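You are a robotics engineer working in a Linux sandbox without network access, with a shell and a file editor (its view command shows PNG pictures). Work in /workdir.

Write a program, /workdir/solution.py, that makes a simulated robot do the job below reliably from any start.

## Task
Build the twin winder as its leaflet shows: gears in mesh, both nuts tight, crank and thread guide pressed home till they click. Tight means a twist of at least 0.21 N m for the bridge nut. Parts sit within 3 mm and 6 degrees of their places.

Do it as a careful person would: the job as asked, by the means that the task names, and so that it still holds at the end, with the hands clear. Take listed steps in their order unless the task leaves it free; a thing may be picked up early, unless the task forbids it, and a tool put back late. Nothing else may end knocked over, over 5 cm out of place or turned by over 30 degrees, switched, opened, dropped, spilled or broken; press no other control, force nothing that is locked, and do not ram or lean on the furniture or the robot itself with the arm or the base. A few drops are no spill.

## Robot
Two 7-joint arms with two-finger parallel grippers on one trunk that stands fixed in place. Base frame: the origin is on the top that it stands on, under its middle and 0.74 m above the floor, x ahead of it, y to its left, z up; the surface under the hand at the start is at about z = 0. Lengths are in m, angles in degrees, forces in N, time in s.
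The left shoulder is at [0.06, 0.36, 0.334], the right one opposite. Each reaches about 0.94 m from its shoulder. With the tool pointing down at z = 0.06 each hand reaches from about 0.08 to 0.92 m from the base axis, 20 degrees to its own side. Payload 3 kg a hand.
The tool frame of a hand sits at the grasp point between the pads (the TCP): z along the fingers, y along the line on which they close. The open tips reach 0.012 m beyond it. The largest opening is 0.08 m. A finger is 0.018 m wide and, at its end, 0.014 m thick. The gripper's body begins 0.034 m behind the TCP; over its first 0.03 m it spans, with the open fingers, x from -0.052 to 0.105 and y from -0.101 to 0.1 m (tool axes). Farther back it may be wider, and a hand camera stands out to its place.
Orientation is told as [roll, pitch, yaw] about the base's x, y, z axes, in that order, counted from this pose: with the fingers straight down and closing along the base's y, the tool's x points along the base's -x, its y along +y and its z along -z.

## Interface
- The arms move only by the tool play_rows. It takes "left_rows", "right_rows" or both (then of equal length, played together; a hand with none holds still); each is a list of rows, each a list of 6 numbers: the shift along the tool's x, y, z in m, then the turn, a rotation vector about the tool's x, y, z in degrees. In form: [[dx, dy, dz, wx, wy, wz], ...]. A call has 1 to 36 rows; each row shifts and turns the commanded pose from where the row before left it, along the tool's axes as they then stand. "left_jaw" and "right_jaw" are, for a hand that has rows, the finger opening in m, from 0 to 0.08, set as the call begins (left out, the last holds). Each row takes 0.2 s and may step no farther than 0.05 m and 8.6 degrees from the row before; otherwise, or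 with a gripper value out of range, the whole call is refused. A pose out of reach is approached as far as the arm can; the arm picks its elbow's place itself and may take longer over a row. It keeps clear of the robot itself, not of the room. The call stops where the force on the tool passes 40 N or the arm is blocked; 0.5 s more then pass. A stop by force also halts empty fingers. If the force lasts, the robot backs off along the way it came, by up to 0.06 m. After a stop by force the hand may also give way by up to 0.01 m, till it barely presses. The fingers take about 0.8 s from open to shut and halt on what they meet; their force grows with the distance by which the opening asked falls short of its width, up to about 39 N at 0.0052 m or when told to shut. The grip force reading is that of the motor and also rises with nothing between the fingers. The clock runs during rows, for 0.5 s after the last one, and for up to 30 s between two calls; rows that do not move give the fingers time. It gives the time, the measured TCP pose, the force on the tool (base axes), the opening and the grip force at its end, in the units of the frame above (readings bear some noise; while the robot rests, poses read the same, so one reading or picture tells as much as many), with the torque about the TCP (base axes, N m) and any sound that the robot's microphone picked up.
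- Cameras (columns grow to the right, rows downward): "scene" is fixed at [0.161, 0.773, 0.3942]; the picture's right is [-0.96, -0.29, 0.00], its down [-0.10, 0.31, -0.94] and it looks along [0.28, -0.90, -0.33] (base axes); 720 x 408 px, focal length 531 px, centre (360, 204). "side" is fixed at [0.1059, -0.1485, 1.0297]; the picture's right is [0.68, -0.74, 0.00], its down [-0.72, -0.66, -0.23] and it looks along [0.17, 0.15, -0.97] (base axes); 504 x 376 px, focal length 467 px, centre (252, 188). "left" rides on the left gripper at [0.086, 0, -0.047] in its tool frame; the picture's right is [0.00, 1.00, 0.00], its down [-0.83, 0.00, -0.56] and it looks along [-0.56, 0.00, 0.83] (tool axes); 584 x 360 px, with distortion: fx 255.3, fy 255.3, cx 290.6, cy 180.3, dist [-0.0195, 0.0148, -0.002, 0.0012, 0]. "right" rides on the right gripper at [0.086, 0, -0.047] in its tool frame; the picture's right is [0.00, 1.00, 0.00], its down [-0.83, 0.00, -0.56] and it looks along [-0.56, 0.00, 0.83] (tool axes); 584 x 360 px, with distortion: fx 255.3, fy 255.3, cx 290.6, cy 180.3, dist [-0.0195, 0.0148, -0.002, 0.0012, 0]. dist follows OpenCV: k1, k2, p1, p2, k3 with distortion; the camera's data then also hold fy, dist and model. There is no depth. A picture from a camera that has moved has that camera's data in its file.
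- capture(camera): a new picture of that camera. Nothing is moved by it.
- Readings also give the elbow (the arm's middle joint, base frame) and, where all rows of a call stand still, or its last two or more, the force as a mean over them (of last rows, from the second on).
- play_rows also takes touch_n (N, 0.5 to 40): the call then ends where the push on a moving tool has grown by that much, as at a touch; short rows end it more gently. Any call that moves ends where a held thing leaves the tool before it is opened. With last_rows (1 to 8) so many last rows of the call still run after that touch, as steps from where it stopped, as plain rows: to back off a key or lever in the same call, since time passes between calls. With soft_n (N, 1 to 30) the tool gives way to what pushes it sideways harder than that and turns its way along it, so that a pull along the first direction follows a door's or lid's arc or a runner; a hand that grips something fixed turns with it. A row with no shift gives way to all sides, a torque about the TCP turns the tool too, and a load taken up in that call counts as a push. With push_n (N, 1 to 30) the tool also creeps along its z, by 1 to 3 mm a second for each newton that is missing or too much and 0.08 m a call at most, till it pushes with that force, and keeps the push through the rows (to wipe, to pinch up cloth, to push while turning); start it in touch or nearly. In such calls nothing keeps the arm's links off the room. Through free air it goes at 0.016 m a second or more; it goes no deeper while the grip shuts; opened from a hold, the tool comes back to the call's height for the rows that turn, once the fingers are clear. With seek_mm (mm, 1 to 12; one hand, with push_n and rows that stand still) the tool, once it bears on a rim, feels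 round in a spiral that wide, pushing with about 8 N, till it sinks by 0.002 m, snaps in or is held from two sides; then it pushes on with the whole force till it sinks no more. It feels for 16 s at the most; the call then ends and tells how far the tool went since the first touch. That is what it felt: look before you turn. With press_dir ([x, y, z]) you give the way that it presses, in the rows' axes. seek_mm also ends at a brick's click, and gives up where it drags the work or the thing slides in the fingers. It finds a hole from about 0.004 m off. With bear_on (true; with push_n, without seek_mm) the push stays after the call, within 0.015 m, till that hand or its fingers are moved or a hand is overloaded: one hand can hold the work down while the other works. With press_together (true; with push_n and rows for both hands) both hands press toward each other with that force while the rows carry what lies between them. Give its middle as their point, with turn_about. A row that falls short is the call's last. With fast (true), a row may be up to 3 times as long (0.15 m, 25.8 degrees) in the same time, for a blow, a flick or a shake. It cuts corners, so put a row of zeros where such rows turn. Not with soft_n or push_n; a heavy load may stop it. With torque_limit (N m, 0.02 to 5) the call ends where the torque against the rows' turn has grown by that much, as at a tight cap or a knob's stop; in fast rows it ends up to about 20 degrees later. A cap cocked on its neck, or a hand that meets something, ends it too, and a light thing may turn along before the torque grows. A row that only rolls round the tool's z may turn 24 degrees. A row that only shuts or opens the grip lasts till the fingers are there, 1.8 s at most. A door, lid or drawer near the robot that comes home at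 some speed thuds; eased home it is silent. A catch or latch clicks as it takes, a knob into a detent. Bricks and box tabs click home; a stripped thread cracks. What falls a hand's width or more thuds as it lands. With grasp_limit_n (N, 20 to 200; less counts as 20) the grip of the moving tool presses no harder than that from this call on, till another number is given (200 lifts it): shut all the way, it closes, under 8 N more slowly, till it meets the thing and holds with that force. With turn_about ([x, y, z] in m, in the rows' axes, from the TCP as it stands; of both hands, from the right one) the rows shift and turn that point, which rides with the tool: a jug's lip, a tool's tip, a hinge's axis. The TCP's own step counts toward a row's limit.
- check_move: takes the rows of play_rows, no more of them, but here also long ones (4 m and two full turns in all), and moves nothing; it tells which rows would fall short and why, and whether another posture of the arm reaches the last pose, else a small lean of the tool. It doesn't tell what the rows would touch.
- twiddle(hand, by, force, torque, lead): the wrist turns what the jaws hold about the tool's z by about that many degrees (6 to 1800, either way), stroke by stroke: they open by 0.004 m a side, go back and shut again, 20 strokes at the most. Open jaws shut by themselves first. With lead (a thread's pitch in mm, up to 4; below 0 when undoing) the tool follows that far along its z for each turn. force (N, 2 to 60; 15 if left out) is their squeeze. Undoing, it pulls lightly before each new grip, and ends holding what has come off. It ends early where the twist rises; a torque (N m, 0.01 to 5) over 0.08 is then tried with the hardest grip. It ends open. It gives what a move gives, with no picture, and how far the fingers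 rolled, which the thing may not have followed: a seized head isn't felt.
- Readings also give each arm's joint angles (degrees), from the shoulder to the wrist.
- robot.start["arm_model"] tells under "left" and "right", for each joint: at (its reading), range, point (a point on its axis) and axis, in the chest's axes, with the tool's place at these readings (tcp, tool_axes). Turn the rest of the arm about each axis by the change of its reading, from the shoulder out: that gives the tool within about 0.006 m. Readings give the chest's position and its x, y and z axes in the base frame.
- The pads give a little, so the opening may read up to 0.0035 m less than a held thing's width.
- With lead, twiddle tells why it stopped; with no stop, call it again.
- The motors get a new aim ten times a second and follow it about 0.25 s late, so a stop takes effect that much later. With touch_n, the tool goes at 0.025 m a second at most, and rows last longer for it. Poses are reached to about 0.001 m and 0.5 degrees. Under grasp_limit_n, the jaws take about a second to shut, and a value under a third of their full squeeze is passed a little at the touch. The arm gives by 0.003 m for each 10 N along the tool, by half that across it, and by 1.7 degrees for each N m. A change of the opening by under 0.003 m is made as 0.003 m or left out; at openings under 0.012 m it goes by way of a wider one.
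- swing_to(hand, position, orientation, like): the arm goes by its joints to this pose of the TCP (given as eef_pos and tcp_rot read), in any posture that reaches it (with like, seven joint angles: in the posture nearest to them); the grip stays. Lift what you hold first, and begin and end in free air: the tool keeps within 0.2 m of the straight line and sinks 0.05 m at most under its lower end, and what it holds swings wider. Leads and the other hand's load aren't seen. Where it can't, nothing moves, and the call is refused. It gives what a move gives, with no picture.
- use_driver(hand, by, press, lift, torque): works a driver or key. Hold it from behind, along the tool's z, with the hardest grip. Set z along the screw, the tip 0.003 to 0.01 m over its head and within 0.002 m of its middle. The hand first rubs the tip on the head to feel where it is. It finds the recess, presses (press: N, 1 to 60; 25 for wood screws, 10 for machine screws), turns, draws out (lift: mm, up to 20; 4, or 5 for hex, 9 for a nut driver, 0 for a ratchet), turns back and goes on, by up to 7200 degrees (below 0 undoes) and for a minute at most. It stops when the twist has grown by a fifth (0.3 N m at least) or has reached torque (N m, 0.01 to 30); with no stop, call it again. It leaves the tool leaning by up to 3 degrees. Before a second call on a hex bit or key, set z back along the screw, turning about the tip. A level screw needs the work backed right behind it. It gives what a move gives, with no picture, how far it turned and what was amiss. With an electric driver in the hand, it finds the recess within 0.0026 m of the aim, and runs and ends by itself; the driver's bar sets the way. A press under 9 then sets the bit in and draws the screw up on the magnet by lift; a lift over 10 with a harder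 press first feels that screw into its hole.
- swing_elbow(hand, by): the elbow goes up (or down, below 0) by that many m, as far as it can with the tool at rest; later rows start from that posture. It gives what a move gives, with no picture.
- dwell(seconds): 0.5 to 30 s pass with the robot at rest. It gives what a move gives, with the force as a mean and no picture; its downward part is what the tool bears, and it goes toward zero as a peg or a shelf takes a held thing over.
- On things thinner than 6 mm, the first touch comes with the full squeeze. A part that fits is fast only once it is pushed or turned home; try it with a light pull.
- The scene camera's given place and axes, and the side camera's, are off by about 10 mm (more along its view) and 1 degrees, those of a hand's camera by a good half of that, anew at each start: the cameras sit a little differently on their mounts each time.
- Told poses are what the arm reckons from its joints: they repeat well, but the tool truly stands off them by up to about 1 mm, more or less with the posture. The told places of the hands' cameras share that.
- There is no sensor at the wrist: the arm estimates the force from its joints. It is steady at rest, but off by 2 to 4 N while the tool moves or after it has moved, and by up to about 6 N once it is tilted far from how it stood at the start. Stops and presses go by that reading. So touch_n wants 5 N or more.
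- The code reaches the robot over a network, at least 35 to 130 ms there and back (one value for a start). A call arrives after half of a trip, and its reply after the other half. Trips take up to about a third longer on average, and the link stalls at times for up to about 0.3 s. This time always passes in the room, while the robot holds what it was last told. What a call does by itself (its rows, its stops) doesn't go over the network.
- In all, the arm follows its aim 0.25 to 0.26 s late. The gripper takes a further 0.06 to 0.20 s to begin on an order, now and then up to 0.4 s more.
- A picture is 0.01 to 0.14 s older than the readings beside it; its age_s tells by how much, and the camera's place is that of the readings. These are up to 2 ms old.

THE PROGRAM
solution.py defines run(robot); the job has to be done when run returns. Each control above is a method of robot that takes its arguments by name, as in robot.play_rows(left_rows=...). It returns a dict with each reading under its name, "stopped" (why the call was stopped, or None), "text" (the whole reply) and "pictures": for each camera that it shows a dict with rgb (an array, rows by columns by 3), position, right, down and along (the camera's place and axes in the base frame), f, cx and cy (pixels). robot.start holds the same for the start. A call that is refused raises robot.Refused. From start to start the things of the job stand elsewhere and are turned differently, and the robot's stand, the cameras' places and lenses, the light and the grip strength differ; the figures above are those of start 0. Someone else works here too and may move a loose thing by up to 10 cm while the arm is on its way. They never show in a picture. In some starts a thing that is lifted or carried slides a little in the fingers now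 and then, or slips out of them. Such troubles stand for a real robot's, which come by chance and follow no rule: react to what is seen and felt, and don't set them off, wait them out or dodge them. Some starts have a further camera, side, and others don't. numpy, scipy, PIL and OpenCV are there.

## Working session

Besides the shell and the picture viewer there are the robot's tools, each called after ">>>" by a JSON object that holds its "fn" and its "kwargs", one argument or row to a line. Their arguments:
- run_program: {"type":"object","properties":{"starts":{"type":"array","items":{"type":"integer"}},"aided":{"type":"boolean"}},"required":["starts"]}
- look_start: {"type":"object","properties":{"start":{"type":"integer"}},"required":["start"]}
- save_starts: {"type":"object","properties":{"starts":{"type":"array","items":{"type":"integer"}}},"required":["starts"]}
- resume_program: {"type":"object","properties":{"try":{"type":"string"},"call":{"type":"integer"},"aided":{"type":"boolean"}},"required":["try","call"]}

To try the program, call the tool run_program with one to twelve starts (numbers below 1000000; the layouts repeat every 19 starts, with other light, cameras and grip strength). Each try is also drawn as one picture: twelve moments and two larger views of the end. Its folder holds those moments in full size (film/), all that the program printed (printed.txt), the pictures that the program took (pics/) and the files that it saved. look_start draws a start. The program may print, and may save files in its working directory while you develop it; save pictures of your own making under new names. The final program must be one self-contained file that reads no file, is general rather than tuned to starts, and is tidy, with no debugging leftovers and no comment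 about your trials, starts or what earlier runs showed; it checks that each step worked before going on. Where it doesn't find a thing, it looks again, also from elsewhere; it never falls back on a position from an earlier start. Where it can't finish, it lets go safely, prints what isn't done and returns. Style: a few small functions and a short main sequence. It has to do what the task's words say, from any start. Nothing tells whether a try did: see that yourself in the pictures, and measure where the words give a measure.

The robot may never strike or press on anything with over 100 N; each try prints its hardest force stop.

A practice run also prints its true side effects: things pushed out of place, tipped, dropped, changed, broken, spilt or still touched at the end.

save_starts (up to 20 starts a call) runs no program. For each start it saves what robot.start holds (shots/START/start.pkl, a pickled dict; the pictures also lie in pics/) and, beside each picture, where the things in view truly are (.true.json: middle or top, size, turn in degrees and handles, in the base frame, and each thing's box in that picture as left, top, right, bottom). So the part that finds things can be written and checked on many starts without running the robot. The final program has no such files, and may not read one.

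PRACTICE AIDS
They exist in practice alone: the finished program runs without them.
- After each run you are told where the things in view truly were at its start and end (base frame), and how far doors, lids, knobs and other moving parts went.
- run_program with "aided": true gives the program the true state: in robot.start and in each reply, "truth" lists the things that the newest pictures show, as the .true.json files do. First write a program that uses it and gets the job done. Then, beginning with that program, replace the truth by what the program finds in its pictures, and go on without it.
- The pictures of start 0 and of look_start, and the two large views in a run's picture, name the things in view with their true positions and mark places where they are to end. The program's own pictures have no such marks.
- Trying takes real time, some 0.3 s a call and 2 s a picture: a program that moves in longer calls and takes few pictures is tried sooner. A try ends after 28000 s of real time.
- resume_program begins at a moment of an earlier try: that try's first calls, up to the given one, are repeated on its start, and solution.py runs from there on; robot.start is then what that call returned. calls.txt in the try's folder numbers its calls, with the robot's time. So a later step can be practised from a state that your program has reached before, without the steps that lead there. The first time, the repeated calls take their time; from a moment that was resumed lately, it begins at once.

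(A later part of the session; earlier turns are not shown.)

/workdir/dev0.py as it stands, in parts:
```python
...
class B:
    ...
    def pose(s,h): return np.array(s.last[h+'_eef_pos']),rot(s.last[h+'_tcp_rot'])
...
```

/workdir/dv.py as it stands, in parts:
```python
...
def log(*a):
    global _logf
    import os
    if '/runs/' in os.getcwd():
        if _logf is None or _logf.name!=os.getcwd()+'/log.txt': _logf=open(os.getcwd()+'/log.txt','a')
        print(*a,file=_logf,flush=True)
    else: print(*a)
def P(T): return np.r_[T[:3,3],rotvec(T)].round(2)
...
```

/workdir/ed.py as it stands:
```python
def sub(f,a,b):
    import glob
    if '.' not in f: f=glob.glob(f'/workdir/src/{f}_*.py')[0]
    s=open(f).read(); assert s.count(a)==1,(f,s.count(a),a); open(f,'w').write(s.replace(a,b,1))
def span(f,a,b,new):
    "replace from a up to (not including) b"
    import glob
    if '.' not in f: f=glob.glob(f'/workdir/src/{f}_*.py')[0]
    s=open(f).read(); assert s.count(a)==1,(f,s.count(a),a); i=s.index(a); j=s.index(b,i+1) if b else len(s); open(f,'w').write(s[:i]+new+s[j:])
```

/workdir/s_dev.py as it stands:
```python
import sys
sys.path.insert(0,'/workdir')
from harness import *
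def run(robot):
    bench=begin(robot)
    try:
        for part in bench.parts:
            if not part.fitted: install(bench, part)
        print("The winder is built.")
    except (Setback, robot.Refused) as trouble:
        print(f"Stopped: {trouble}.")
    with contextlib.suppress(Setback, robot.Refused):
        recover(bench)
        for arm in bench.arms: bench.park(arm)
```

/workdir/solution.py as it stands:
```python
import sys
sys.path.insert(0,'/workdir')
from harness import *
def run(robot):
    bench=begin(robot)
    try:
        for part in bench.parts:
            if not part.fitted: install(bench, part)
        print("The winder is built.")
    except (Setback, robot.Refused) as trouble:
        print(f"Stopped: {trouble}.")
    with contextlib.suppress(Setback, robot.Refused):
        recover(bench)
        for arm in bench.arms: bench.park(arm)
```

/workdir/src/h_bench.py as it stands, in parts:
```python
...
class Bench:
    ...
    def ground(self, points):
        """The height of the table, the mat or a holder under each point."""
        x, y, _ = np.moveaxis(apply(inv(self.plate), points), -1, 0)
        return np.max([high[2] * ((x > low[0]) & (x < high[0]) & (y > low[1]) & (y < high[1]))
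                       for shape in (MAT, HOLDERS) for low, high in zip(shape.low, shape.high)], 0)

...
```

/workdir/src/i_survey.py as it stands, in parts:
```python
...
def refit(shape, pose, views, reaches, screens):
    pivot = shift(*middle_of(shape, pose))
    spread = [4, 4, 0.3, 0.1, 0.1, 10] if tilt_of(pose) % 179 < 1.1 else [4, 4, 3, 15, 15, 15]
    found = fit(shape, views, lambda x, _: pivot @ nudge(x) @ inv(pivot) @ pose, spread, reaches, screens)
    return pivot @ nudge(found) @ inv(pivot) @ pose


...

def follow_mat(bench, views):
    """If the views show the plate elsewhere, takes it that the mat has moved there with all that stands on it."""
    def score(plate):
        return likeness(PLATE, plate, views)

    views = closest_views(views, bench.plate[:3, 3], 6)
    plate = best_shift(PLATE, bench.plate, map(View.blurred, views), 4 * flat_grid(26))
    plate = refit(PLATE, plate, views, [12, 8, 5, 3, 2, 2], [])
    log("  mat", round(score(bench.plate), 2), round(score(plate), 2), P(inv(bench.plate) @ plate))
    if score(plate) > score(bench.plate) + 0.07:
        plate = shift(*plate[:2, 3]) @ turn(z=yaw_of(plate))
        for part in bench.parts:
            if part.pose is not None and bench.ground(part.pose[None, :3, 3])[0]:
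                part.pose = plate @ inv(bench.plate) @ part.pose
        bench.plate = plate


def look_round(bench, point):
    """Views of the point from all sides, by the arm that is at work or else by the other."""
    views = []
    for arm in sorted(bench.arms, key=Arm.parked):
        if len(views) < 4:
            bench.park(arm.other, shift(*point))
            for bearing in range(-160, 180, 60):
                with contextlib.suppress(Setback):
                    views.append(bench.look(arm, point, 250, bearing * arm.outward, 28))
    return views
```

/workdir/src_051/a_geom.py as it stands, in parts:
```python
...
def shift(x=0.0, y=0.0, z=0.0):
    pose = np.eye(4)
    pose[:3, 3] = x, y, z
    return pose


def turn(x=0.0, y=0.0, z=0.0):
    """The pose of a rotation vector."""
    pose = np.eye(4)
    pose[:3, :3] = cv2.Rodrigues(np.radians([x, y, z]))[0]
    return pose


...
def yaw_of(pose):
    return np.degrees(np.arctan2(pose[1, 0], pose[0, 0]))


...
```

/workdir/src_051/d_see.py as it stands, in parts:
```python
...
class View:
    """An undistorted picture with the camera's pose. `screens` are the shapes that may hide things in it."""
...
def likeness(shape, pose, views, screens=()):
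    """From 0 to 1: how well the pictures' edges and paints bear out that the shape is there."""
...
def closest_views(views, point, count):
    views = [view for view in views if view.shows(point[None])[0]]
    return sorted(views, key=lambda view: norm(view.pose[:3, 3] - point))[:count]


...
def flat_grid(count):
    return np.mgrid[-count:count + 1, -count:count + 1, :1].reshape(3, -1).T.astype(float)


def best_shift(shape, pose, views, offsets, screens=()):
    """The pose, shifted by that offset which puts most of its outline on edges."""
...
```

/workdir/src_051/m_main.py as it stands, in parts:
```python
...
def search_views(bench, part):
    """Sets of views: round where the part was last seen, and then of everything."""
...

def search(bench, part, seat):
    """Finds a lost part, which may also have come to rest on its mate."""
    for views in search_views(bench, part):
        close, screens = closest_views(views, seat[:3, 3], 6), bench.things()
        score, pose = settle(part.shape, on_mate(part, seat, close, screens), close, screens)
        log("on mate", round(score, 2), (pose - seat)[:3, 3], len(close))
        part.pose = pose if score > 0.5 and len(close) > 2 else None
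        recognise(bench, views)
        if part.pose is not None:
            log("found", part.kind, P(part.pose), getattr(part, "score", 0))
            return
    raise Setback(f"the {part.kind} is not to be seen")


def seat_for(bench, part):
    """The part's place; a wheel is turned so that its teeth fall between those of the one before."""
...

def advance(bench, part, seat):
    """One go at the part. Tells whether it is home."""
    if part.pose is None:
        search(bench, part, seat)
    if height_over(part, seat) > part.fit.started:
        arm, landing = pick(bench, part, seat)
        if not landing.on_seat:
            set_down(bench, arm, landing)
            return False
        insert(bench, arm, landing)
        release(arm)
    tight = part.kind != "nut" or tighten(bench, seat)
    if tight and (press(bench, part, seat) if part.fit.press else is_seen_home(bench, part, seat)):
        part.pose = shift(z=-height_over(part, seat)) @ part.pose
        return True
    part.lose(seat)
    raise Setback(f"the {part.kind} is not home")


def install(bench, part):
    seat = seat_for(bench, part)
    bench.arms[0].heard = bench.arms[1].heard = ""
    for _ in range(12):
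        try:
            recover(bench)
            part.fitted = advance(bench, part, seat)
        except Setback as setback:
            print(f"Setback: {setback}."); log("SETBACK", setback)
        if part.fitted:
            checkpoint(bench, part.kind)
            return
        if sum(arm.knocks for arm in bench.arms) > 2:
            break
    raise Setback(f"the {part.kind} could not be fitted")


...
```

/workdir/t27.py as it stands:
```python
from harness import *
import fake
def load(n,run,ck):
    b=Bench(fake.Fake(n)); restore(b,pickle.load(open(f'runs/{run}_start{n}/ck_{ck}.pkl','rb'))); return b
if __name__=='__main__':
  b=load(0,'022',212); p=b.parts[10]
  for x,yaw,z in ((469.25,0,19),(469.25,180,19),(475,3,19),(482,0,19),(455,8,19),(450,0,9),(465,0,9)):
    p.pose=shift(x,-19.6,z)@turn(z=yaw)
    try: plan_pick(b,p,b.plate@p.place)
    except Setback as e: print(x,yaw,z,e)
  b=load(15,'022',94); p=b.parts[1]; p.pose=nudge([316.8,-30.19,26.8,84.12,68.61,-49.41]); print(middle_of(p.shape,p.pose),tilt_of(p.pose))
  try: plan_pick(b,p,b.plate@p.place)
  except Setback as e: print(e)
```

```bash
cd /workdir && cat > e66.py <<'E'
from ed import *
span('i','def follow_mat','def look_round','''def follow_mat(bench, views):
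    """If the views show the plate elsewhere, takes it that the mat has moved there with all that stands on it."""
    views = closest_views(views, bench.plate[:3, 3], 6)
    plate = best_shift(PLATE, bench.plate, map(View.blurred, views), 4 * flat_grid(26))
    plate = refit(PLATE, plate, views, [12, 8, 5, 3, 2, 2], [])
    here, there = (likeness(PLATE, pose, views) for pose in (bench.plate, plate))
    log("  mat", round(here, 2), round(there, 2), P(inv(bench.plate) @ plate))
    if there > max(here + 0.12, 0.3) and norm((plate - bench.plate)[:2, 3]) > 4:
        plate = shift(*plate[:2, 3]) @ turn(z=yaw_of(plate))
        for part in bench.parts:
            if part.pose is not None and bench.ground(part.pose[None, :3, 3])[0]:
                part.pose = plate @ inv(bench.plate) @ part.pose
        bench.plate = plate


''')
sub('m','''def search(bench, part, seat):
    """Finds a lost part, which may also have come to rest on its mate."""
    for views in search_views(bench, part):
''','''def search(bench, part):
    """Finds a lost part, which may also have come to rest on its mate."""
    for views in search_views(bench, part):
        follow_mat(bench, views)
        seat = seat_for(bench, part)
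''')
sub('m','''def advance(bench, part, seat):
    """One go at the part. Tells whether it is home."""
    if part.pose is None:
        search(bench, part, seat)
''','''def advance(bench, part):
    """One go at the part. Tells whether it is home."""
    if part.pose is None:
        search(bench, part)
    seat = seat_for(bench, part)
''')
sub('m','''def install(bench, part):
    seat = seat_for(bench, part)
''','''def install(bench, part):
''')
sub('m','advance(bench, part, seat)\n        except','advance(bench, part)\n        except')
E
PYTHONPATH=. python3 e66.py; ./mk /tmp/sol.py; cat smoke.py | head -30; timeout 500 python3 smoke.py 2>&1 | tail -8; rm -f cache/survey108.pkl cache/survey105.pkl cache/survey89.pkl; cmp solution.py s_dev.py
```

```text
1728 lines; over 120 columns: 0
"kinematic dry run: catches crashes and planning dead ends"
from t27 import *
import dv,sys,traceback
class F(fake.Fake):
    n=0
    def play_rows(s,touch_n=None,push_n=None,press_dir=None,**k):
        h='left' if 'left_rows' in k else 'right'; arm=[a for a in s.b.arms if a.side==h][0]
        q=np.array([s.r[h+'_joint angles']],float); T=s.C[h].tools(q)[0]; stop=None
        for r in k[h+'_rows']:
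            assert norm(r[:3])<=.05 and norm(r[3:])<=8.6
            T=T@nudge([*np.multiply(r[:3],1000),*r[3:]]); q,ok=s.C[h].solve(T[None],q,4)
        if touch_n and touch_n!=9: T=shift(z=4 if touch_n==6 else 5 if touch_n==5 else 18)@T; q,ok=s.C[h].solve(T[None],q,5); stop='touch'
        r=s.set(h,q[0]); r['stopped']=stop; r['heard']='snap'; r[h+'_wrist_torque']=[0,0,0]
        if h+'_jaw' in k:
            r[h+'_finger_gap']=k[h+'_jaw']
            f=sys._getframe(2)
            if f.f_code.co_name=='take' and not k[h+'_jaw']: r[h+'_finger_gap']=f.f_locals['grasp'].width/1000
        return r
    def swing_to(s,**k): r=super().swing_to(**k); r['stopped']=None; s.n+=1; return r
    def twiddle(s,**k): return {**s.r,'stopped':'torque asked'}
def quiet(f):
    def g(*a):
        with contextlib.redirect_stdout(None): return f(*a)
    return g
dv.fit=lambda shape,views,model,spread,reaches,screens=(),start=0.:(model(np.zeros(len(spread)),views[0]),np.zeros(len(spread)))[1]
dv.likeness=lambda *a:.8
dv.best_shift=lambda shape,pose,*a:pose
dv.shot=dv.keep=dv.checkpoint=lambda *a:None
dv.log=lambda *a:print(*a) if a[0] in('NOWAY',) or a[0]=='plan' and (a[4]!='seat' or a[6]>9) else None
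_sd=dv.set_down
```

```bash
cd /workdir && sed -n 30,60p smoke.py; (OMP_NUM_THREADS=1 timeout 500 python3 smoke.py 10 13 1 > /tmp/p0 2>&1 & OMP_NUM_THREADS=1 timeout 500 python3 smoke.py 0 11 17 > /tmp/p1 2>&1; wait); cut -c1-170 /tmp/p0 /tmp/p1
```

```text
_sd=dv.set_down
def sd(b,arm,l):
    p=arm.load; pose=l.plan(arm,arm.grasp)[1]; _sd(b,arm,l); p.pose=pose
dv.set_down=sd; dv.recognise=lambda *a:None
def go(n):
    b=Bench(F(n%19)); b.robot.b=b; b.robot.verbose=False; restore(b,pickle.load(open(f'cache/survey{n}.pkl','rb')),False)
    for a in b.arms: a.told_error=np.eye(4); a.read(a.reply)
    for a in b.arms: b.park(a)
    print('##',n)
    for p in b.parts:
        if p.pose is None: print('missing',p.kind); p.pose=b.plate@p.place; p.fitted=True; continue
        try: install(b,p)
        except Setback as e: print('STOP',e); break
    recover(b); print(b.robot.n,'swings')
    return b
if __name__=='__main__':
  for n in sys.argv[1:]: go(int(n))
Traceback (most recent call last):
  File "/workdir/smoke.py", line 46, in <module>
    for n in sys.argv[1:]: go(int(n))
                           ~~^^^^^^^^
  File "/workdir/smoke.py", line 35, in go
    b=Bench(F(n%19)); b.robot.b=b; b.robot.verbose=False; restore(b,pickle.load(open(f'cache/survey{n}.pkl','rb')),False)
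                                                                                ~~~~^^^^^^^^^^^^^^^^^^^^^^^^^^^^^
FileNotFoundError: [Errno 2] No such file or directory: 'cache/survey10.pkl'
## 0
plan spindle gear [180. 215.  19.] 107 air 0 5.5 right slant 27 135 at [-4.  1. 12.] 40 [ 67  23   4 109  27  60  51]
plan guide [ 335. -324.   14.] 83 air 0 5.3 left slant 14 97 at [-8. -0. 17.] 24 [ 37  58  53  72 -59  77 -60]
plan green reel [ 312. -436.   17.] 89 air 0 5.8 right slant 38 127 at [-2. -0.  8.] 45 [-22 -18 -14 164  28  61  32]
plan green bobbin [ 186. -315.    7.] 33 mat 0 24.5 left slant 30 30 at [-9. -1. 15.] 39 [  59   29   16  106   34   38 -114]
plan crank [ 457. -317.   19.] 88 air 0 6.2 right slant 12 89 at [31.  8. 14.] 41 [  2   1   0 140   2  50  15]
120 swings
## 11
plan big gear [120. 128.   0.] 0 mat 0 16.4 right slant 22 22 at [ 1.  1. 52.] 22 [  76   13    0  124   18   59 -146]
plan bush [133. 222.   8.] 86 mat 0 26.1 right slant 21 21 at [-15.  -7.  10.] 32 [ 10  39  71 129 -76  33  44]
plan bush [ 357. -241.   17.] 86 air 0 6.1 left slant 3 90 at [-6. -1.  0.] 30 [ 63  29   0 102   0  44  -9]
plan guide [ 381. -380.   13.] 81 air 0 6.5 left slant 23 105 at [-9. -0. 17.] 24 [  39   54   36   77  -31   36 -185]
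plan red reel [ 273. -447.   17.] 91 air 0 7.9 right slant 17 82 at [-6.  1. 10.] 38 [-76 -46  58 167  41  68  36]
plan crank [ 389. -356.   19.] 89 mat 0 16.3 right slant 12 12 at [-1.  6.  6.] 25 [  7 -15 -10 159   7  44  34]
plan crank [311. 239.  19.] 89 air 0 4.9 right slant 4 89 at [30.  6. 14.] 41 [ 66  29   0 101   0  43   3]
140 swings
## 17
plan guide [ 308. -267.   15.] 85 air 0 4.6 left slant 2 82 at [-6. -0. 18.] 17 [66 33  0 93  2 54 57]
plan green reel [ 205. -396.   16.] 89 air 0 8.2 left slant 22 90 at [-8. -1. 24.] 62 [ 39  65  58  66 -30  71 -86]
plan crank [ 453. -222.   18.] 88 air 0 5.1 left slant 10 89 at [31.  8. 14.] 41 [  62   30   -2   99  -11   47 -103]
112 swings
```

>>> {"fn": "run_program", "kwargs": {
  "starts": [105,108,115,89,116,117,118,119,120,124,127,146]
}}

```text
start 105: the program ran to its end; ended at 1653 s after 671 calls; force stops 0; side effects: none; picture: runs/053_start105/film.png
truly, at the start (base frame, m): brass bush middle [0.153, 0.236, 0.009], turned 2.0 degrees; brass bush middle [0.34, 0.159, 0.018], turned 60.0 degrees; brass bush middle [0.487, 0.173, 0.018], turned -147.0 degrees; brass bush middle [0.425, 0.084, 0.018], turned 77.0 degrees; big gear middle [0.3, 0.29, 0.046], turned 53.0 degrees; spindle gear middle [0.178, 0.285, 0.033], turned 94.0 degrees; idler gear middle [0.152, 0.127, 0.025], turned -81.0 degrees; spindle gear middle [0.441, 0.278, 0.042], turned 151.0 degrees; bridge bar middle [0.465, -0.02, 0.023], turned -90.0 degrees; spacer tube middle [0.216, -0.066, 0.025], turned 129.0 degrees; red thread bobbin middle [0.295, -0.25, 0.016], turned -90.0 degrees; red thread reel middle [0.312, -0.402, 0.024], turned 174.0 degrees; spacer tube middle [0.277, -0.199, 0.025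], turned -123.0 degrees; green thread bobbin middle [0.159, -0.251, 0.007], turned 21.0 degrees; green thread reel middle [0.333, -0.323, 0.033], turned 14.0 degrees; bridge nut middle [0.379, -0.234, 0.016], turned -105.0 degrees
truly, at the end (base frame, m): brass bush middle [0.317, -0.069, 0.024], turned 84.0 degrees; brass bush middle [0.317, 0.032, 0.024], turned -90.0 degrees; brass bush middle [0.318, -0.039, 0.024], turned -42.0 degrees; brass bush middle [0.317, -0.01, 0.024], turned 32.0 degrees; big gear middle [0.317, 0.032, 0.059], turned 156.0 degrees; spindle gear middle [0.317, -0.01, 0.052], turned -179.0 degrees; idler gear middle [0.318, -0.039, 0.044], turned -59.0 degrees; spindle gear middle [0.317, -0.069, 0.052], turned 119.0 degrees; bridge bar middle [0.318, -0.019, 0.061], turned -90.0 degrees; spacer tube middle [0.318, 0.08, 0.041], turned 146.0 degrees; red thread bobbin middle [0.317, -0.01, 0.074], turned 47.0 degrees; red thread reel middle [0.377, -0.009, 0.049], turned 54.0 degrees; spacer tube middle [0.318, -0.119, 0.041], turned 170.0 degrees; green thread bobbin middle [0.317, -0.069, 0.074], turned -86.0 degrees; green thread reel middle [0.378, -0.07, 0.049], turned -23.0 degrees; bridge nut middle [0.317, 0.081, 0.072], turned -63.0 degrees
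Setback: the bush has slipped.
Setback: the big gear is not where it was.
Setback: the big gear is not where it was.
Setback: the spacer has slipped.
Setback: the green reel has slipped.
The winder is built.

start 108: the program ran to its end; ended at 1746 s after 742 calls; force stops 0; side effects: none; picture: runs/053_start108/film.png
truly, at the start (base frame, m): brass bush middle [0.028, 0.155, 0.009], turned 95.0 degrees; brass bush middle [0.375, 0.243, 0.018], turned -89.0 degrees; brass bush middle [0.42, 0.218, 0.018], turned -80.0 degrees; brass bush middle [0.375, 0.129, 0.018], turned 162.0 degrees; big gear middle [0.197, 0.214, 0.049], turned -127.0 degrees; spindle gear middle [0.135, 0.132, 0.033], turned 75.0 degrees; idler gear middle [0.103, 0.181, 0.025], turned -3.0 degrees; spindle gear middle [0.485, 0.276, 0.01], turned -91.0 degrees; bridge bar middle [0.415, 0.03, 0.023], turned -90.0 degrees; spacer tube middle [0.15, -0.009, 0.025], turned 114.0 degrees; red thread bobbin middle [0.245, -0.2, 0.016], turned -90.0 degrees; red thread reel middle [0.205, -0.373, 0.015], turned 8.0 degrees; spacer tube middle [0.244, -0.151, 0.025], turned -52.0 degrees; green thread bobbin middle [0.186, -0.061, 0.016], turned 180.0 degrees; green thread reel middle [0.28, -0.299, 0.033], turned 24.0 degrees; bridge nut middle [0.31, -0.135, 0.016], turned -90.0 degrees
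truly, at the end (base frame, m): brass bush middle [0.267, 0.009, 0.024], turned -135.0 degrees; brass bush middle [0.268, 0.082, 0.024], turned -118.0 degrees; brass bush middle [0.268, 0.04, 0.024], turned -153.0 degrees; brass bush middle [0.268, -0.02, 0.024], turned 69.0 degrees; big gear middle [0.268, 0.082, 0.059], turned 144.0 degrees; spindle gear middle [0.268, -0.02, 0.052], turned 123.0 degrees; idler gear middle [0.267, 0.01, 0.044], turned -81.0 degrees; spindle gear middle [0.268, 0.04, 0.052], turned -61.0 degrees; bridge bar middle [0.268, 0.029, 0.061], turned -90.0 degrees; spacer tube middle [0.267, 0.13, 0.041], turned -20.0 degrees; red thread bobbin middle [0.268, 0.04, 0.074], turned 74.0 degrees; red thread reel middle [0.326, 0.04, 0.049], turned 90.0 degrees; spacer tube middle [0.267, -0.07, 0.041], turned -52.0 degrees; green thread bobbin middle [0.268, -0.02, 0.074], turned 138.0 degrees; green thread reel middle [0.328, -0.021, 0.049], turned 158.0 degrees; bridge nut middle [0.267, -0.07, 0.072], turned -62.0 degrees
Setback: the bush is not where it was.
Setback: the bush is not where it was.
Setback: the fingers did not get round the bush.
Setback: the fingers did not get round the guide.
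Setback: the crank is not where it was.
The winder is built.

start 115: the program ran to its end; ended at 1393 s after 524 calls; force stops 0; side effects: none; picture: runs/053_start115/film.png
truly, at the start (base frame, m): brass bush middle [0.127, 0.193, 0.009], turned -65.0 degrees; brass bush middle [0.406, 0.132, 0.018], turned -83.0 degrees; brass bush middle [0.422, 0.083, 0.018], turned 74.0 degrees; brass bush middle [0.315, 0.127, 0.018], turned 14.0 degrees; big gear middle [0.212, 0.27, 0.049], turned -84.0 degrees; spindle gear middle [0.325, 0.213, 0.042], turned -25.0 degrees; idler gear middle [0.115, 0.084, 0.025], turned 174.0 degrees; spindle gear middle [0.432, 0.229, 0.042], turned 130.0 degrees; bridge bar middle [0.415, -0.07, 0.023], turned -90.0 degrees; spacer tube middle [0.097, -0.128, 0.016], turned 117.0 degrees; red thread bobbin middle [0.245, -0.3, 0.016], turned -90.0 degrees; red thread reel middle [0.212, -0.413, 0.033], turned 4.0 degrees; spacer tube middle [0.295, -0.283, 0.025], turned 44.0 degrees; green thread bobbin middle [0.18, -0.086, 0.016], turned -113.0 degrees; green thread reel middle [0.27, -0.365, 0.033], turned -90.0 degrees; bridge nut middle [0.31, -0.235, 0.016], turned -90.0 degrees
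truly, at the end (base frame, m): brass bush middle [0.268, -0.089, 0.024], turned 53.0 degrees; brass bush middle [0.268, -0.059, 0.024], turned -142.0 degrees; brass bush middle [0.267, -0.018, 0.024], turned 93.0 degrees; brass bush middle [0.268, -0.119, 0.024], turned 2.0 degrees; big gear middle [0.267, -0.018, 0.059], turned 166.0 degrees; spindle gear middle [0.267, -0.059, 0.052], turned -28.0 degrees; idler gear middle [0.268, -0.089, 0.044], turned -139.0 degrees; spindle gear middle [0.267, -0.12, 0.052], turned 120.0 degrees; bridge bar middle [0.268, -0.069, 0.061], turned -90.0 degrees; spacer tube middle [0.268, 0.03, 0.041], turned 117.0 degrees; red thread bobbin middle [0.267, -0.059, 0.074], turned 2.0 degrees; red thread reel middle [0.327, -0.059, 0.049], turned -70.0 degrees; spacer tube middle [0.267, -0.169, 0.041], turned -136.0 degrees; green thread bobbin middle [0.267, -0.12, 0.074], turned -143.0 degrees; green thread reel middle [0.328, -0.12, 0.049], turned -1.0 degrees; bridge nut middle [0.267, -0.169, 0.072], turned -78.0 degrees
The winder is built.

start 89: the program ran to its end; ended at 1463 s after 575 calls; force stops 0; side effects: none; picture: runs/053_start89/film.png
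truly, at the start (base frame, m): brass bush middle [0.028, 0.155, 0.009], turned 95.0 degrees; brass bush middle [0.375, 0.243, 0.018], turned -89.0 degrees; brass bush middle [0.42, 0.218, 0.018], turned -80.0 degrees; brass bush middle [0.375, 0.129, 0.018], turned 162.0 degrees; big gear middle [0.197, 0.214, 0.049], turned -127.0 degrees; spindle gear middle [0.135, 0.132, 0.033], turned 75.0 degrees; idler gear middle [0.103, 0.181, 0.025], turned -3.0 degrees; spindle gear middle [0.485, 0.276, 0.01], turned -91.0 degrees; bridge bar middle [0.415, 0.03, 0.023], turned -90.0 degrees; spacer tube middle [0.15, -0.009, 0.025], turned 114.0 degrees; red thread bobbin middle [0.245, -0.2, 0.016], turned -90.0 degrees; red thread reel middle [0.205, -0.373, 0.015], turned 8.0 degrees; spacer tube middle [0.244, -0.151, 0.025], turned -52.0 degrees; green thread bobbin middle [0.186, -0.061, 0.016], turned 180.0 degrees; green thread reel middle [0.28, -0.299, 0.033], turned 24.0 degrees; bridge nut middle [0.31, -0.135, 0.016], turned -90.0 degrees
truly, at the end (base frame, m): brass bush middle [0.268, -0.02, 0.024], turned -175.0 degrees; brass bush middle [0.268, 0.01, 0.024], turned -119.0 degrees; brass bush middle [0.268, 0.04, 0.024], turned -155.0 degrees; brass bush middle [0.267, 0.082, 0.024], turned -175.0 degrees; big gear middle [0.268, 0.081, 0.059], turned 156.0 degrees; spindle gear middle [0.267, -0.02, 0.052], turned 120.0 degrees; idler gear middle [0.268, 0.01, 0.044], turned 100.0 degrees; spindle gear middle [0.268, 0.039, 0.052], turned -60.0 degrees; bridge bar middle [0.267, 0.03, 0.061], turned -90.0 degrees; spacer tube middle [0.267, 0.13, 0.041], turned -5.0 degrees; red thread bobbin middle [0.268, 0.039, 0.074], turned 94.0 degrees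; red thread reel middle [0.327, 0.04, 0.049], turned 70.0 degrees; spacer tube middle [0.267, -0.07, 0.041], turned -53.0 degrees; green thread bobbin middle [0.268, -0.02, 0.074], turned 134.0 degrees; green thread reel middle [0.328, -0.021, 0.049], turned 159.0 degrees; bridge nut middle [0.267, 0.13, 0.072], turned -124.0 degrees
Setback: the bush is not where it was.
The winder is built.

start 116: the program ran to its end; ended at 1375 s after 561 calls; force stops 0; side effects: none; picture: runs/053_start116/film.png
truly, at the start (base frame, m): brass bush middle [0.244, 0.044, 0.018], turned 140.0 degrees; brass bush middle [0.484, 0.204, 0.018], turned 130.0 degrees; brass bush middle [0.297, 0.148, 0.018], turned 36.0 degrees; brass bush middle [0.425, -0.142, 0.018], turned -48.0 degrees; big gear middle [0.163, 0.228, 0.04], turned 89.0 degrees; spindle gear middle [0.383, 0.318, 0.042], turned 52.0 degrees; idler gear middle [0.14, 0.128, 0.025], turned -56.0 degrees; spindle gear middle [0.452, 0.286, 0.042], turned 78.0 degrees; bridge bar middle [0.465, -0.02, 0.023], turned -90.0 degrees; spacer tube middle [0.212, -0.037, 0.025], turned -25.0 degrees; red thread bobbin middle [0.295, -0.25, 0.016], turned -90.0 degrees; red thread reel middle [0.25, -0.315, 0.033], turned -90.0 degrees; spacer tube middle [0.261, -0.185, 0.025], turned -113.0 degrees; green thread bobbin middle [0.183, -0.281, 0.012], turned -177.0 degrees; green thread reel middle [0.32, -0.371, 0.033], turned 111.0 degrees; bridge nut middle [0.356, -0.213, 0.016], turned -166.0 degrees
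truly, at the end (base frame, m): brass bush middle [0.318, 0.032, 0.024], turned 41.0 degrees; brass bush middle [0.318, -0.04, 0.024], turned -175.0 degrees; brass bush middle [0.317, -0.01, 0.024], turned 49.0 degrees; brass bush middle [0.317, -0.07, 0.024], turned -3.0 degrees; big gear middle [0.318, 0.032, 0.059], turned 180.0 degrees; spindle gear middle [0.317, -0.07, 0.052], turned 150.0 degrees; idler gear middle [0.317, -0.04, 0.044], turned 1.0 degrees; spindle gear middle [0.317, -0.011, 0.052], turned -60.0 degrees; bridge bar middle [0.317, -0.02, 0.061], turned -90.0 degrees; spacer tube middle [0.317, 0.08, 0.041], turned -25.0 degrees; red thread bobbin middle [0.317, -0.01, 0.074], turned 41.0 degrees; red thread reel middle [0.378, -0.01, 0.049], turned 45.0 degrees; spacer tube middle [0.317, -0.12, 0.041], turned -95.0 degrees; green thread bobbin middle [0.317, -0.07, 0.074], turned -29.0 degrees; green thread reel middle [0.378, -0.07, 0.049], turned -25.0 degrees; bridge nut middle [0.318, -0.12, 0.072], turned -111.0 degrees
Setback: the spacer has slipped.
Setback: the guide has slipped.
The winder is built.

start 117: the program ran to its end; ended at 1411 s after 579 calls; force stops 0; side effects: none; picture: runs/053_start117/film.png
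truly, at the start (base frame, m): brass bush middle [0.362, 0.304, 0.018], turned 78.0 degrees; brass bush middle [0.363, 0.125, 0.018], turned 36.0 degrees; brass bush middle [0.452, 0.146, 0.018], turned -68.0 degrees; brass bush middle [0.494, 0.184, 0.018], turned 3.0 degrees; big gear middle [0.199, 0.083, 0.049], turned -76.0 degrees; spindle gear middle [0.184, 0.178, 0.033], turned 154.0 degrees; idler gear middle [0.17, 0.279, 0.025], turned 139.0 degrees; spindle gear middle [0.497, 0.244, 0.042], turned 51.0 degrees; bridge bar middle [0.465, -0.02, 0.023], turned -90.0 degrees; spacer tube middle [0.202, -0.109, 0.025], turned 109.0 degrees; red thread bobbin middle [0.295, -0.25, 0.016], turned -90.0 degrees; red thread reel middle [0.268, -0.32, 0.033], turned -114.0 degrees; spacer tube middle [0.281, -0.165, 0.025], turned 145.0 degrees; green thread bobbin middle [0.068, -0.214, 0.007], turned 29.0 degrees; green thread reel middle [0.273, -0.417, 0.015], turned 5.0 degrees; bridge nut middle [0.36, -0.234, 0.016], turned -13.0 degrees
truly, at the end (base frame, m): brass bush middle [0.318, -0.07, 0.024], turned 171.0 degrees; brass bush middle [0.318, -0.04, 0.024], turned 50.0 degrees; brass bush middle [0.318, 0.033, 0.024], turned -53.0 degrees; brass bush middle [0.318, -0.01, 0.024], turned 99.0 degrees; big gear middle [0.318, 0.033, 0.059], turned 25.0 degrees; spindle gear middle [0.318, -0.07, 0.052], turned -178.0 degrees; idler gear middle [0.318, -0.04, 0.044], turned -158.0 degrees; spindle gear middle [0.317, -0.011, 0.052], turned -91.0 degrees; bridge bar middle [0.318, -0.02, 0.061], turned -90.0 degrees; spacer tube middle [0.317, -0.12, 0.041], turned 154.0 degrees; red thread bobbin middle [0.317, -0.01, 0.074], turned -74.0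 degrees; red thread reel middle [0.378, -0.01, 0.049], turned 21.0 degrees; spacer tube middle [0.317, 0.08, 0.041], turned -170.0 degrees; green thread bobbin middle [0.318, -0.07, 0.074], turned -90.0 degrees; green thread reel middle [0.377, -0.07, 0.049], turned 0.0 degrees; bridge nut middle [0.317, 0.08, 0.072], turned -89.0 degrees
Setback: the bush is not where it was.
Setback: the spindle gear has slipped.
The winder is built.

start 118: the program ran to its end; ended at 1442 s after 558 calls; force stops 0; side effects: none; picture: runs/053_start118/film.png
truly, at the start (base frame, m): brass bush middle [0.233, 0.077, 0.018], turned 98.0 degrees; brass bush middle [0.491, 0.118, 0.018], turned -135.0 degrees; brass bush middle [0.32, 0.162, 0.018], turned 77.0 degrees; brass bush middle [0.426, 0.158, 0.018], turned -78.0 degrees; big gear middle [0.162, 0.228, 0.037], turned 22.0 degrees; spindle gear middle [0.383, 0.266, 0.042], turned 22.0 degrees; idler gear middle [0.179, 0.095, 0.025], turned 18.0 degrees; spindle gear middle [0.498, 0.27, 0.042], turned -118.0 degrees; bridge bar middle [0.465, -0.02, 0.023], turned -90.0 degrees; spacer tube middle [0.109, -0.059, 0.016], turned -127.0 degrees; red thread bobbin middle [0.295, -0.25, 0.016], turned -90.0 degrees; red thread reel middle [0.295, -0.327, 0.033], turned 12.0 degrees; spacer tube middle [0.289, -0.169, 0.025], turned -61.0 degrees; green thread bobbin middle [0.183, -0.316, 0.012], turned 78.0 degrees; green thread reel middle [0.298, -0.405, 0.024], turned -108.0 degrees; bridge nut middle [0.369, -0.221, 0.016], turned 159.0 degrees
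truly, at the end (base frame, m): brass bush middle [0.318, 0.033, 0.024], turned 99.0 degrees; brass bush middle [0.318, -0.04, 0.024], turned -45.0 degrees; brass bush middle [0.318, -0.07, 0.024], turned 135.0 degrees; brass bush middle [0.318, -0.01, 0.024], turned -45.0 degrees; big gear middle [0.318, 0.032, 0.059], turned 121.0 degrees; spindle gear middle [0.318, -0.01, 0.052], turned -120.0 degrees; idler gear middle [0.318, -0.04, 0.044], turned 61.0 degrees; spindle gear middle [0.318, -0.07, 0.052], turned 29.0 degrees; bridge bar middle [0.318, -0.019, 0.061], turned -90.0 degrees; spacer tube middle [0.318, 0.08, 0.041], turned 173.0 degrees; red thread bobbin middle [0.318, -0.01, 0.074], turned 31.0 degrees; red thread reel middle [0.378, -0.01, 0.049], turned -138.0 degrees; spacer tube middle [0.317, -0.119, 0.041], turned 14.0 degrees; green thread bobbin middle [0.318, -0.071, 0.074], turned 121.0 degrees; green thread reel middle [0.378, -0.07, 0.049], turned 132.0 degrees; bridge nut middle [0.318, -0.12, 0.072], turned -159.0 degrees
Setback: there is no room for the fingers at the green bobbin.
The winder is built.

start 119: the program ran to its end; ended at 1519 s after 602 calls; force stops 1, the hardest at 40 N; side effects: none; picture: runs/053_start119/film.png
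truly, at the start (base frame, m): brass bush middle [0.348, 0.17, 0.018], turned -98.0 degrees; brass bush middle [0.329, 0.058, 0.018], turned -80.0 degrees; brass bush middle [0.287, 0.074, 0.018], turned 170.0 degrees; brass bush middle [0.248, 0.101, 0.018], turned -12.0 degrees; big gear middle [0.18, -0.101, 0.049], turned 5.0 degrees; spindle gear middle [0.202, 0.176, 0.042], turned 155.0 degrees; idler gear middle [0.097, -0.093, 0.025], turned 25.0 degrees; spindle gear middle [0.448, 0.159, 0.042], turned -77.0 degrees; bridge bar middle [0.415, -0.12, 0.023], turned -90.0 degrees; spacer tube middle [0.164, -0.452, 0.025], turned -6.0 degrees; red thread bobbin middle [0.245, -0.35, 0.016], turned -90.0 degrees; red thread reel middle [0.213, -0.42, 0.033], turned 151.0 degrees; spacer tube middle [0.335, -0.332, 0.025], turned -106.0 degrees; green thread bobbin middle [0.055, -0.221, 0.007], turned 27.0 degrees; green thread reel middle [0.268, -0.516, 0.015], turned 172.0 degrees; bridge nut middle [0.256, -0.3, 0.016], turned 130.0 degrees
truly, at the end (base frame, m): brass bush middle [0.267, -0.14, 0.025], turned -110.0 degrees; brass bush middle [0.268, -0.169, 0.024], turned -100.0 degrees; brass bush middle [0.268, -0.068, 0.024], turned 178.0 degrees; brass bush middle [0.268, -0.109, 0.024], turned 6.0 degrees; big gear middle [0.268, -0.069, 0.059], turned 48.0 degrees; spindle gear middle [0.268, -0.11, 0.052], turned 180.0 degrees; idler gear middle [0.268, -0.14, 0.045], turned -160.0 degrees; spindle gear middle [0.267, -0.169, 0.052], turned 149.0 degrees; bridge bar middle [0.268, -0.12, 0.061], turned -90.0 degrees; spacer tube middle [0.267, -0.22, 0.041], turned 24.0 degrees; red thread bobbin middle [0.268, -0.11, 0.074], turned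 30.0 degrees; red thread reel middle [0.327, -0.109, 0.049], turned 89.0 degrees; spacer tube middle [0.267, -0.02, 0.041], turned 119.0 degrees; green thread bobbin middle [0.267, -0.17, 0.074], turned 42.0 degrees; green thread reel middle [0.328, -0.169, 0.049], turned 66.0 degrees; bridge nut middle [0.268, -0.019, 0.072], turned -133.0 degrees
Setback: the crank is not where it was.
The winder is built.

start 120: the program ran to its end; ended at 1428 s after 561 calls; force stops 0; side effects: none; picture: runs/053_start120/film.png
truly, at the start (base frame, m): brass bush middle [0.092, 0.12, 0.009], turned 70.0 degrees; brass bush middle [0.438, 0.155, 0.018], turned -18.0 degrees; brass bush middle [0.424, 0.091, 0.018], turned 113.0 degrees; brass bush middle [0.479, 0.14, 0.018], turned 63.0 degrees; big gear middle [0.246, 0.184, 0.046], turned 28.0 degrees; spindle gear middle [0.17, 0.239, 0.033], turned 21.0 degrees; idler gear middle [0.247, 0.3, 0.034], turned -177.0 degrees; spindle gear middle [0.531, 0.232, 0.01], turned 107.0 degrees; bridge bar middle [0.465, -0.02, 0.023], turned -90.0 degrees; spacer tube middle [0.24, -0.065, 0.025], turned 109.0 degrees; red thread bobbin middle [0.295, -0.25, 0.016], turned -90.0 degrees; red thread reel middle [0.31, -0.413, 0.015], turned 177.0 degrees; spacer tube middle [0.295, -0.185, 0.025], turned -90.0 degrees; green thread bobbin middle [0.139, -0.202, 0.007], turned 4.0 degrees; green thread reel middle [0.32, -0.315, 0.033], turned -90.0 degrees; bridge nut middle [0.36, -0.185, 0.016], turned -90.0 degrees
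truly, at the end (base frame, m): brass bush middle [0.318, -0.01, 0.024], turned 101.0 degrees; brass bush middle [0.318, 0.032, 0.024], turned -80.0 degrees; brass bush middle [0.317, -0.039, 0.024], turned 68.0 degrees; brass bush middle [0.318, -0.069, 0.024], turned 171.0 degrees; big gear middle [0.318, 0.032, 0.059], turned -12.0 degrees; spindle gear middle [0.318, -0.069, 0.052], turned 119.0 degrees; idler gear middle [0.318, -0.039, 0.044], turned 121.0 degrees; spindle gear middle [0.318, -0.009, 0.052], turned 120.0 degrees; bridge bar middle [0.318, -0.019, 0.061], turned -90.0 degrees; spacer tube middle [0.317, 0.08, 0.041], turned 93.0 degrees; red thread bobbin middle [0.318, -0.009, 0.074], turned 29.0 degrees; red thread reel middle [0.377, -0.01, 0.049], turned -15.0 degrees; spacer tube middle [0.317, -0.12, 0.041], turned 1.0 degrees; green thread bobbin middle [0.319, -0.069, 0.075], turned -100.0 degrees; green thread reel middle [0.378, -0.07, 0.049], turned -105.0 degrees; bridge nut middle [0.317, 0.081, 0.072], turned -103.0 degrees
The winder is built.

start 124: the program ran to its end; ended at 1410 s after 559 calls; force stops 0; side effects: none; picture: runs/053_start124/film.png
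truly, at the start (base frame, m): brass bush middle [0.153, 0.236, 0.009], turned 2.0 degrees; brass bush middle [0.34, 0.159, 0.018], turned 60.0 degrees; brass bush middle [0.487, 0.173, 0.018], turned -147.0 degrees; brass bush middle [0.425, 0.084, 0.018], turned 77.0 degrees; big gear middle [0.3, 0.29, 0.046], turned 53.0 degrees; spindle gear middle [0.178, 0.285, 0.033], turned 94.0 degrees; idler gear middle [0.152, 0.127, 0.025], turned -81.0 degrees; spindle gear middle [0.441, 0.278, 0.042], turned 151.0 degrees; bridge bar middle [0.465, -0.02, 0.023], turned -90.0 degrees; spacer tube middle [0.216, -0.066, 0.025], turned 129.0 degrees; red thread bobbin middle [0.295, -0.25, 0.016], turned -90.0 degrees; red thread reel middle [0.312, -0.402, 0.024], turned 175.0 degrees; spacer tube middle [0.277, -0.199, 0.025], turned -123.0 degrees; green thread bobbin middle [0.159, -0.251, 0.007], turned 21.0 degrees; green thread reel middle [0.333, -0.323, 0.033], turned 14.0 degrees; bridge nut middle [0.379, -0.234, 0.016], turned -105.0 degrees
truly, at the end (base frame, m): brass bush middle [0.318, -0.07, 0.024], turned 83.0 degrees; brass bush middle [0.317, 0.032, 0.024], turned 137.0 degrees; brass bush middle [0.318, -0.04, 0.024], turned -42.0 degrees; brass bush middle [0.317, -0.01, 0.024], turned 33.0 degrees; big gear middle [0.317, 0.031, 0.059], turned 155.0 degrees; spindle gear middle [0.318, -0.07, 0.052], turned 179.0 degrees; idler gear middle [0.318, -0.04, 0.044], turned -60.0 degrees; spindle gear middle [0.317, -0.01, 0.052], turned -118.0 degrees; bridge bar middle [0.318, -0.02, 0.061], turned -90.0 degrees; spacer tube middle [0.317, 0.08, 0.041], turned 128.0 degrees; red thread bobbin middle [0.317, -0.01, 0.074], turned 60.0 degrees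; red thread reel middle [0.377, -0.01, 0.049], turned 69.0 degrees; spacer tube middle [0.317, -0.12, 0.041], turned -109.0 degrees; green thread bobbin middle [0.318, -0.07, 0.074], turned -52.0 degrees; green thread reel middle [0.378, -0.07, 0.049], turned -16.0 degrees; bridge nut middle [0.317, 0.08, 0.072], turned -48.0 degrees
Setback: the big gear is not where it was.
Setback: the big gear is not where it was.
The winder is built.

start 127: the program ran to its end; ended at 1684 s after 685 calls; force stops 0; side effects: none; picture: runs/053_start127/film.png
truly, at the start (base frame, m): brass bush middle [0.028, 0.155, 0.009], turned 95.0 degrees; brass bush middle [0.375, 0.243, 0.018], turned -89.0 degrees; brass bush middle [0.42, 0.218, 0.018], turned -80.0 degrees; brass bush middle [0.375, 0.129, 0.018], turned 162.0 degrees; big gear middle [0.197, 0.214, 0.049], turned -127.0 degrees; spindle gear middle [0.135, 0.132, 0.033], turned 75.0 degrees; idler gear middle [0.103, 0.181, 0.025], turned -3.0 degrees; spindle gear middle [0.485, 0.276, 0.01], turned -91.0 degrees; bridge bar middle [0.415, 0.03, 0.023], turned -90.0 degrees; spacer tube middle [0.15, -0.009, 0.025], turned 114.0 degrees; red thread bobbin middle [0.245, -0.2, 0.016], turned -90.0 degrees; red thread reel middle [0.205, -0.373, 0.015], turned 8.0 degrees; spacer tube middle [0.244, -0.151, 0.025], turned -52.0 degrees; green thread bobbin middle [0.186, -0.061, 0.016], turned 180.0 degrees; green thread reel middle [0.28, -0.299, 0.033], turned 24.0 degrees; bridge nut middle [0.31, -0.135, 0.016], turned -90.0 degrees
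truly, at the end (base frame, m): brass bush middle [0.267, 0.011, 0.024], turned -119.0 degrees; brass bush middle [0.268, 0.082, 0.024], turned -154.0 degrees; brass bush middle [0.268, 0.04, 0.024], turned 44.0 degrees; big gear middle [0.268, 0.081, 0.059], turned 143.0 degrees; spindle gear middle [0.268, -0.021, 0.052], turned 120.0 degrees; idler gear middle [0.267, 0.01, 0.044], turned 99.0 degrees; spindle gear middle [0.268, 0.04, 0.052], turned -61.0 degrees; bridge bar middle [0.267, 0.03, 0.061], turned -90.0 degrees; spacer tube middle [0.267, 0.131, 0.041], turned -21.0 degrees; red thread bobbin middle [0.268, 0.04, 0.074], turned 105.0 degrees; red thread reel middle [0.327, 0.041, 0.049], turned -41.0 degrees; spacer tube middle [0.267, -0.07, 0.041], turned 9.0 degrees; green thread bobbin middle [0.268, -0.021, 0.074], turned 134.0 degrees; green thread reel middle [0.327, -0.02, 0.049], turned -95.0 degrees; bridge nut middle [0.267, 0.13, 0.072], turned -102.0 degrees; bridge nut middle [0.267, -0.07, 0.072], turned -63.0 degrees
Setback: the bush is not where it was.
Setback: the bush is not where it was.
Setback: the nut is not where it was.
Setback: the fingers did not get round the guide.
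Setback: the red reel has slipped.
The winder is built.

start 146: the program ran to its end; ended at 1578 s after 636 calls; force stops 1, the hardest at 40 N; side effects: none; picture: runs/053_start146/film.png
truly, at the start (base frame, m): brass bush middle [0.028, 0.155, 0.009], turned 95.0 degrees; brass bush middle [0.375, 0.243, 0.018], turned -89.0 degrees; brass bush middle [0.42, 0.218, 0.018], turned -80.0 degrees; brass bush middle [0.375, 0.129, 0.018], turned 162.0 degrees; big gear middle [0.197, 0.214, 0.049], turned -127.0 degrees; spindle gear middle [0.135, 0.132, 0.033], turned 75.0 degrees; idler gear middle [0.103, 0.181, 0.025], turned -3.0 degrees; spindle gear middle [0.485, 0.276, 0.01], turned -91.0 degrees; bridge bar middle [0.415, 0.03, 0.023], turned -90.0 degrees; spacer tube middle [0.15, -0.009, 0.025], turned 114.0 degrees; red thread bobbin middle [0.245, -0.2, 0.016], turned -90.0 degrees; red thread reel middle [0.205, -0.373, 0.015], turned 8.0 degrees; spacer tube middle [0.244, -0.151, 0.025], turned -52.0 degrees; green thread bobbin middle [0.186, -0.061, 0.016], turned 180.0 degrees; green thread reel middle [0.28, -0.299, 0.033], turned 24.0 degrees; bridge nut middle [0.31, -0.135, 0.016], turned -90.0 degrees
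truly, at the end (base frame, m): brass bush middle [0.268, 0.01, 0.024], turned -119.0 degrees; brass bush middle [0.268, 0.082, 0.024], turned -156.0 degrees; brass bush middle [0.267, 0.04, 0.024], turned 42.0 degrees; big gear middle [0.268, 0.082, 0.059], turned 143.0 degrees; spindle gear middle [0.268, -0.02, 0.052], turned 89.0 degrees; idler gear middle [0.268, 0.01, 0.044], turned 101.0 degrees; spindle gear middle [0.267, 0.04, 0.052], turned -60.0 degrees; bridge bar middle [0.267, 0.031, 0.061], turned -90.0 degrees; spacer tube middle [0.267, -0.07, 0.041], turned -126.0 degrees; red thread bobbin middle [0.267, 0.04, 0.074], turned -16.0 degrees; red thread reel middle [0.327, 0.04, 0.049], turned 105.0 degrees; spacer tube middle [0.267, 0.131, 0.041], turned -51.0 degrees; green thread bobbin middle [0.268, -0.019, 0.074], turned 32.0 degrees; green thread reel middle [0.327, -0.021, 0.049], turned -20.0 degrees; bridge nut middle [0.267, 0.13, 0.072], turned -137.0 degrees; bridge nut middle [0.267, -0.07, 0.072], turned -125.0 degrees
Setback: the fingers did not get round the bush.
Setback: the bush is not where it was.
Setback: the fingers did not get round the guide.
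The winder is built.
```

```bash
cd /workdir; grep -H "NOWAY\|  mat " runs/053*/log.txt | sed 's/runs.053_//;s/.log.txt//' | awk '!/  mat /{print} /  mat /{n++} END{print n,"mat checks"}' | cut -c1-190; grep -h "  mat " runs/053*/log.txt | awk '{print $2,$3}' | tr '\n' ';'; echo; grep -n "" runs/051_start115/calls.txt | sed -n 235,345p | cut -d: -f2 | sed 's/ s / /;s/play_rows/P/;s/swing_to/S/;s/capture/C/' | tr '\n' ';'; ls runs/051_start115/film; ls runs/051_start115/pics | grep png | sort -n | awk -F_ '$1>255 && $1<380' | tr '\n' ' '
```

```text
start105:NOWAY left 1 [ 62.  13.   1. 126.   0.  40.  20.] [ 62.  12.  -0. 128.   0.  40.  22.] [-137.   -8.   -6.  143.   -1.   50.    1.]
start105:NOWAY right 1 [ -15.  -40.   42.  147.   52.   96. -113.] [ -59.   75.   81.  153.  -50.   25. -116.] [-68.  -8.  -2. 143.  -0.  50.   0.]
start124:NOWAY right 1 [ -17.  -39.   43.  146.   53.   96. -114.] [ -59.   75.   81.  153.  -51.   25. -115.] [-68.  -8.  -3. 143.  -1.  50.   0.]
23 mat checks
0.57 0.58;0.56 0.58;0.56 0.61;0.63 0.63;0.32 0.38;0.0 0.0;0.0 0.0;0.52 0.6;0.39 0.52;0.47 0.59;0.42 0.51;0.28 0.43;0.45 0.47;0.5 0.59;0.46 0.6;0.0 0.0;0.0 0.0;0.62 0.67;0.51 0.55;0.61 0.61;0.0 0.0;0.39 0.51;0.57 0.64;
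235 457.1 C;236 459.7 P;237 461.2 P;238 463.2 P;239 466.5 S;240 469.0 P;241 469.1 C;242 470.5 P;243 473.3 P;244 474.3 P;245 476.2 P;246 476.3 C;247 480.8 S;248 483.9 S;249 486.3 S;250 488.5 S;251 491.5 S;252 494.3 S;253 494.4 C;254 497.8 P;255 497.9 C;256 500.2 P;257 501.9 P;258 504.1 P;259 505.6 S;260 507.7 P;261 507.8 C;262 509.2 P;263 515.0 P;264 516.0 P;265 518.0 P;266 523.9 S;267 526.3 P;268 530.1 P;269 531.9 P;270 535.8 S;271 540.8 S;272 541.0 C;273 543.4 P;274 543.6 C;275 546.1 P;276 547.5 P;277 549.6 P;278 554.6 S;279 556.7 P;280 557.0 C;281 558.5 P;282 564.3 P;283 565.9 P;284 567.9 P;285 568.9 S;286 571.3 P;287 575.2 P;288 577.0 P;289 580.0 S;290 580.2 C;291 582.8 P;292 583.0 C;293 585.3 P;294 587.0 P;295 588.2 P;296 589.8 P;297 592.8 S;298 592.9 C;299 595.2 S;300 595.4 C;301 597.6 S;302 597.8 C;303 600.3 S;304 600.4 C;305 601.8 S;306 601.9 C;307 608.9 S;308 609.0 C;309 612.9 S;310 613.0 C;311 615.6 P;312 615.8 C;313 618.4 P;314 619.8 P;315 622.0 P;316 623.5 S;317 625.3 P;318 625.4 C;319 627.0 P;320 629.7 P;321 632.0 P;322 634.2 P;323 635.6 P;324 635.8 C;325 636.7 P;326 639.7 P;327 641.9 P;328 644.2 P;329 645.6 P;330 645.7 C;331 646.9 P;332 650.5 P;333 652.7 P;334 654.9 P;335 657.1 P;336 659.0 P;337 659.1 C;338 660.3 P;339 663.7 P;340 665.9 P;341 668.1 P;342 670.4 P;343 671.8 P;344 673.7 P;345 673.8 C;00_0s.png
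01_38s.png
02_78s.png
03_150s.png
04_211s.png
05_303s.png
06_476s.png
07_653s.png
08_940s.png
09_1152s.png
10_1350s.png
11_1538s.png
261_right.png 266_right.png 270_right.png 272_right.png 278_right.png 283_right.png 291_left.png 293_left.png 300_left.png 312_left.png 314_left.png 320_left.png 331_left.png 333_left.png 340_left.png 342_left.png 344_left.png 346_left.png 348_left.png 350_left.png 352_left.png 354_left.png 361_left.png 367_left.png 373_left.png 
```

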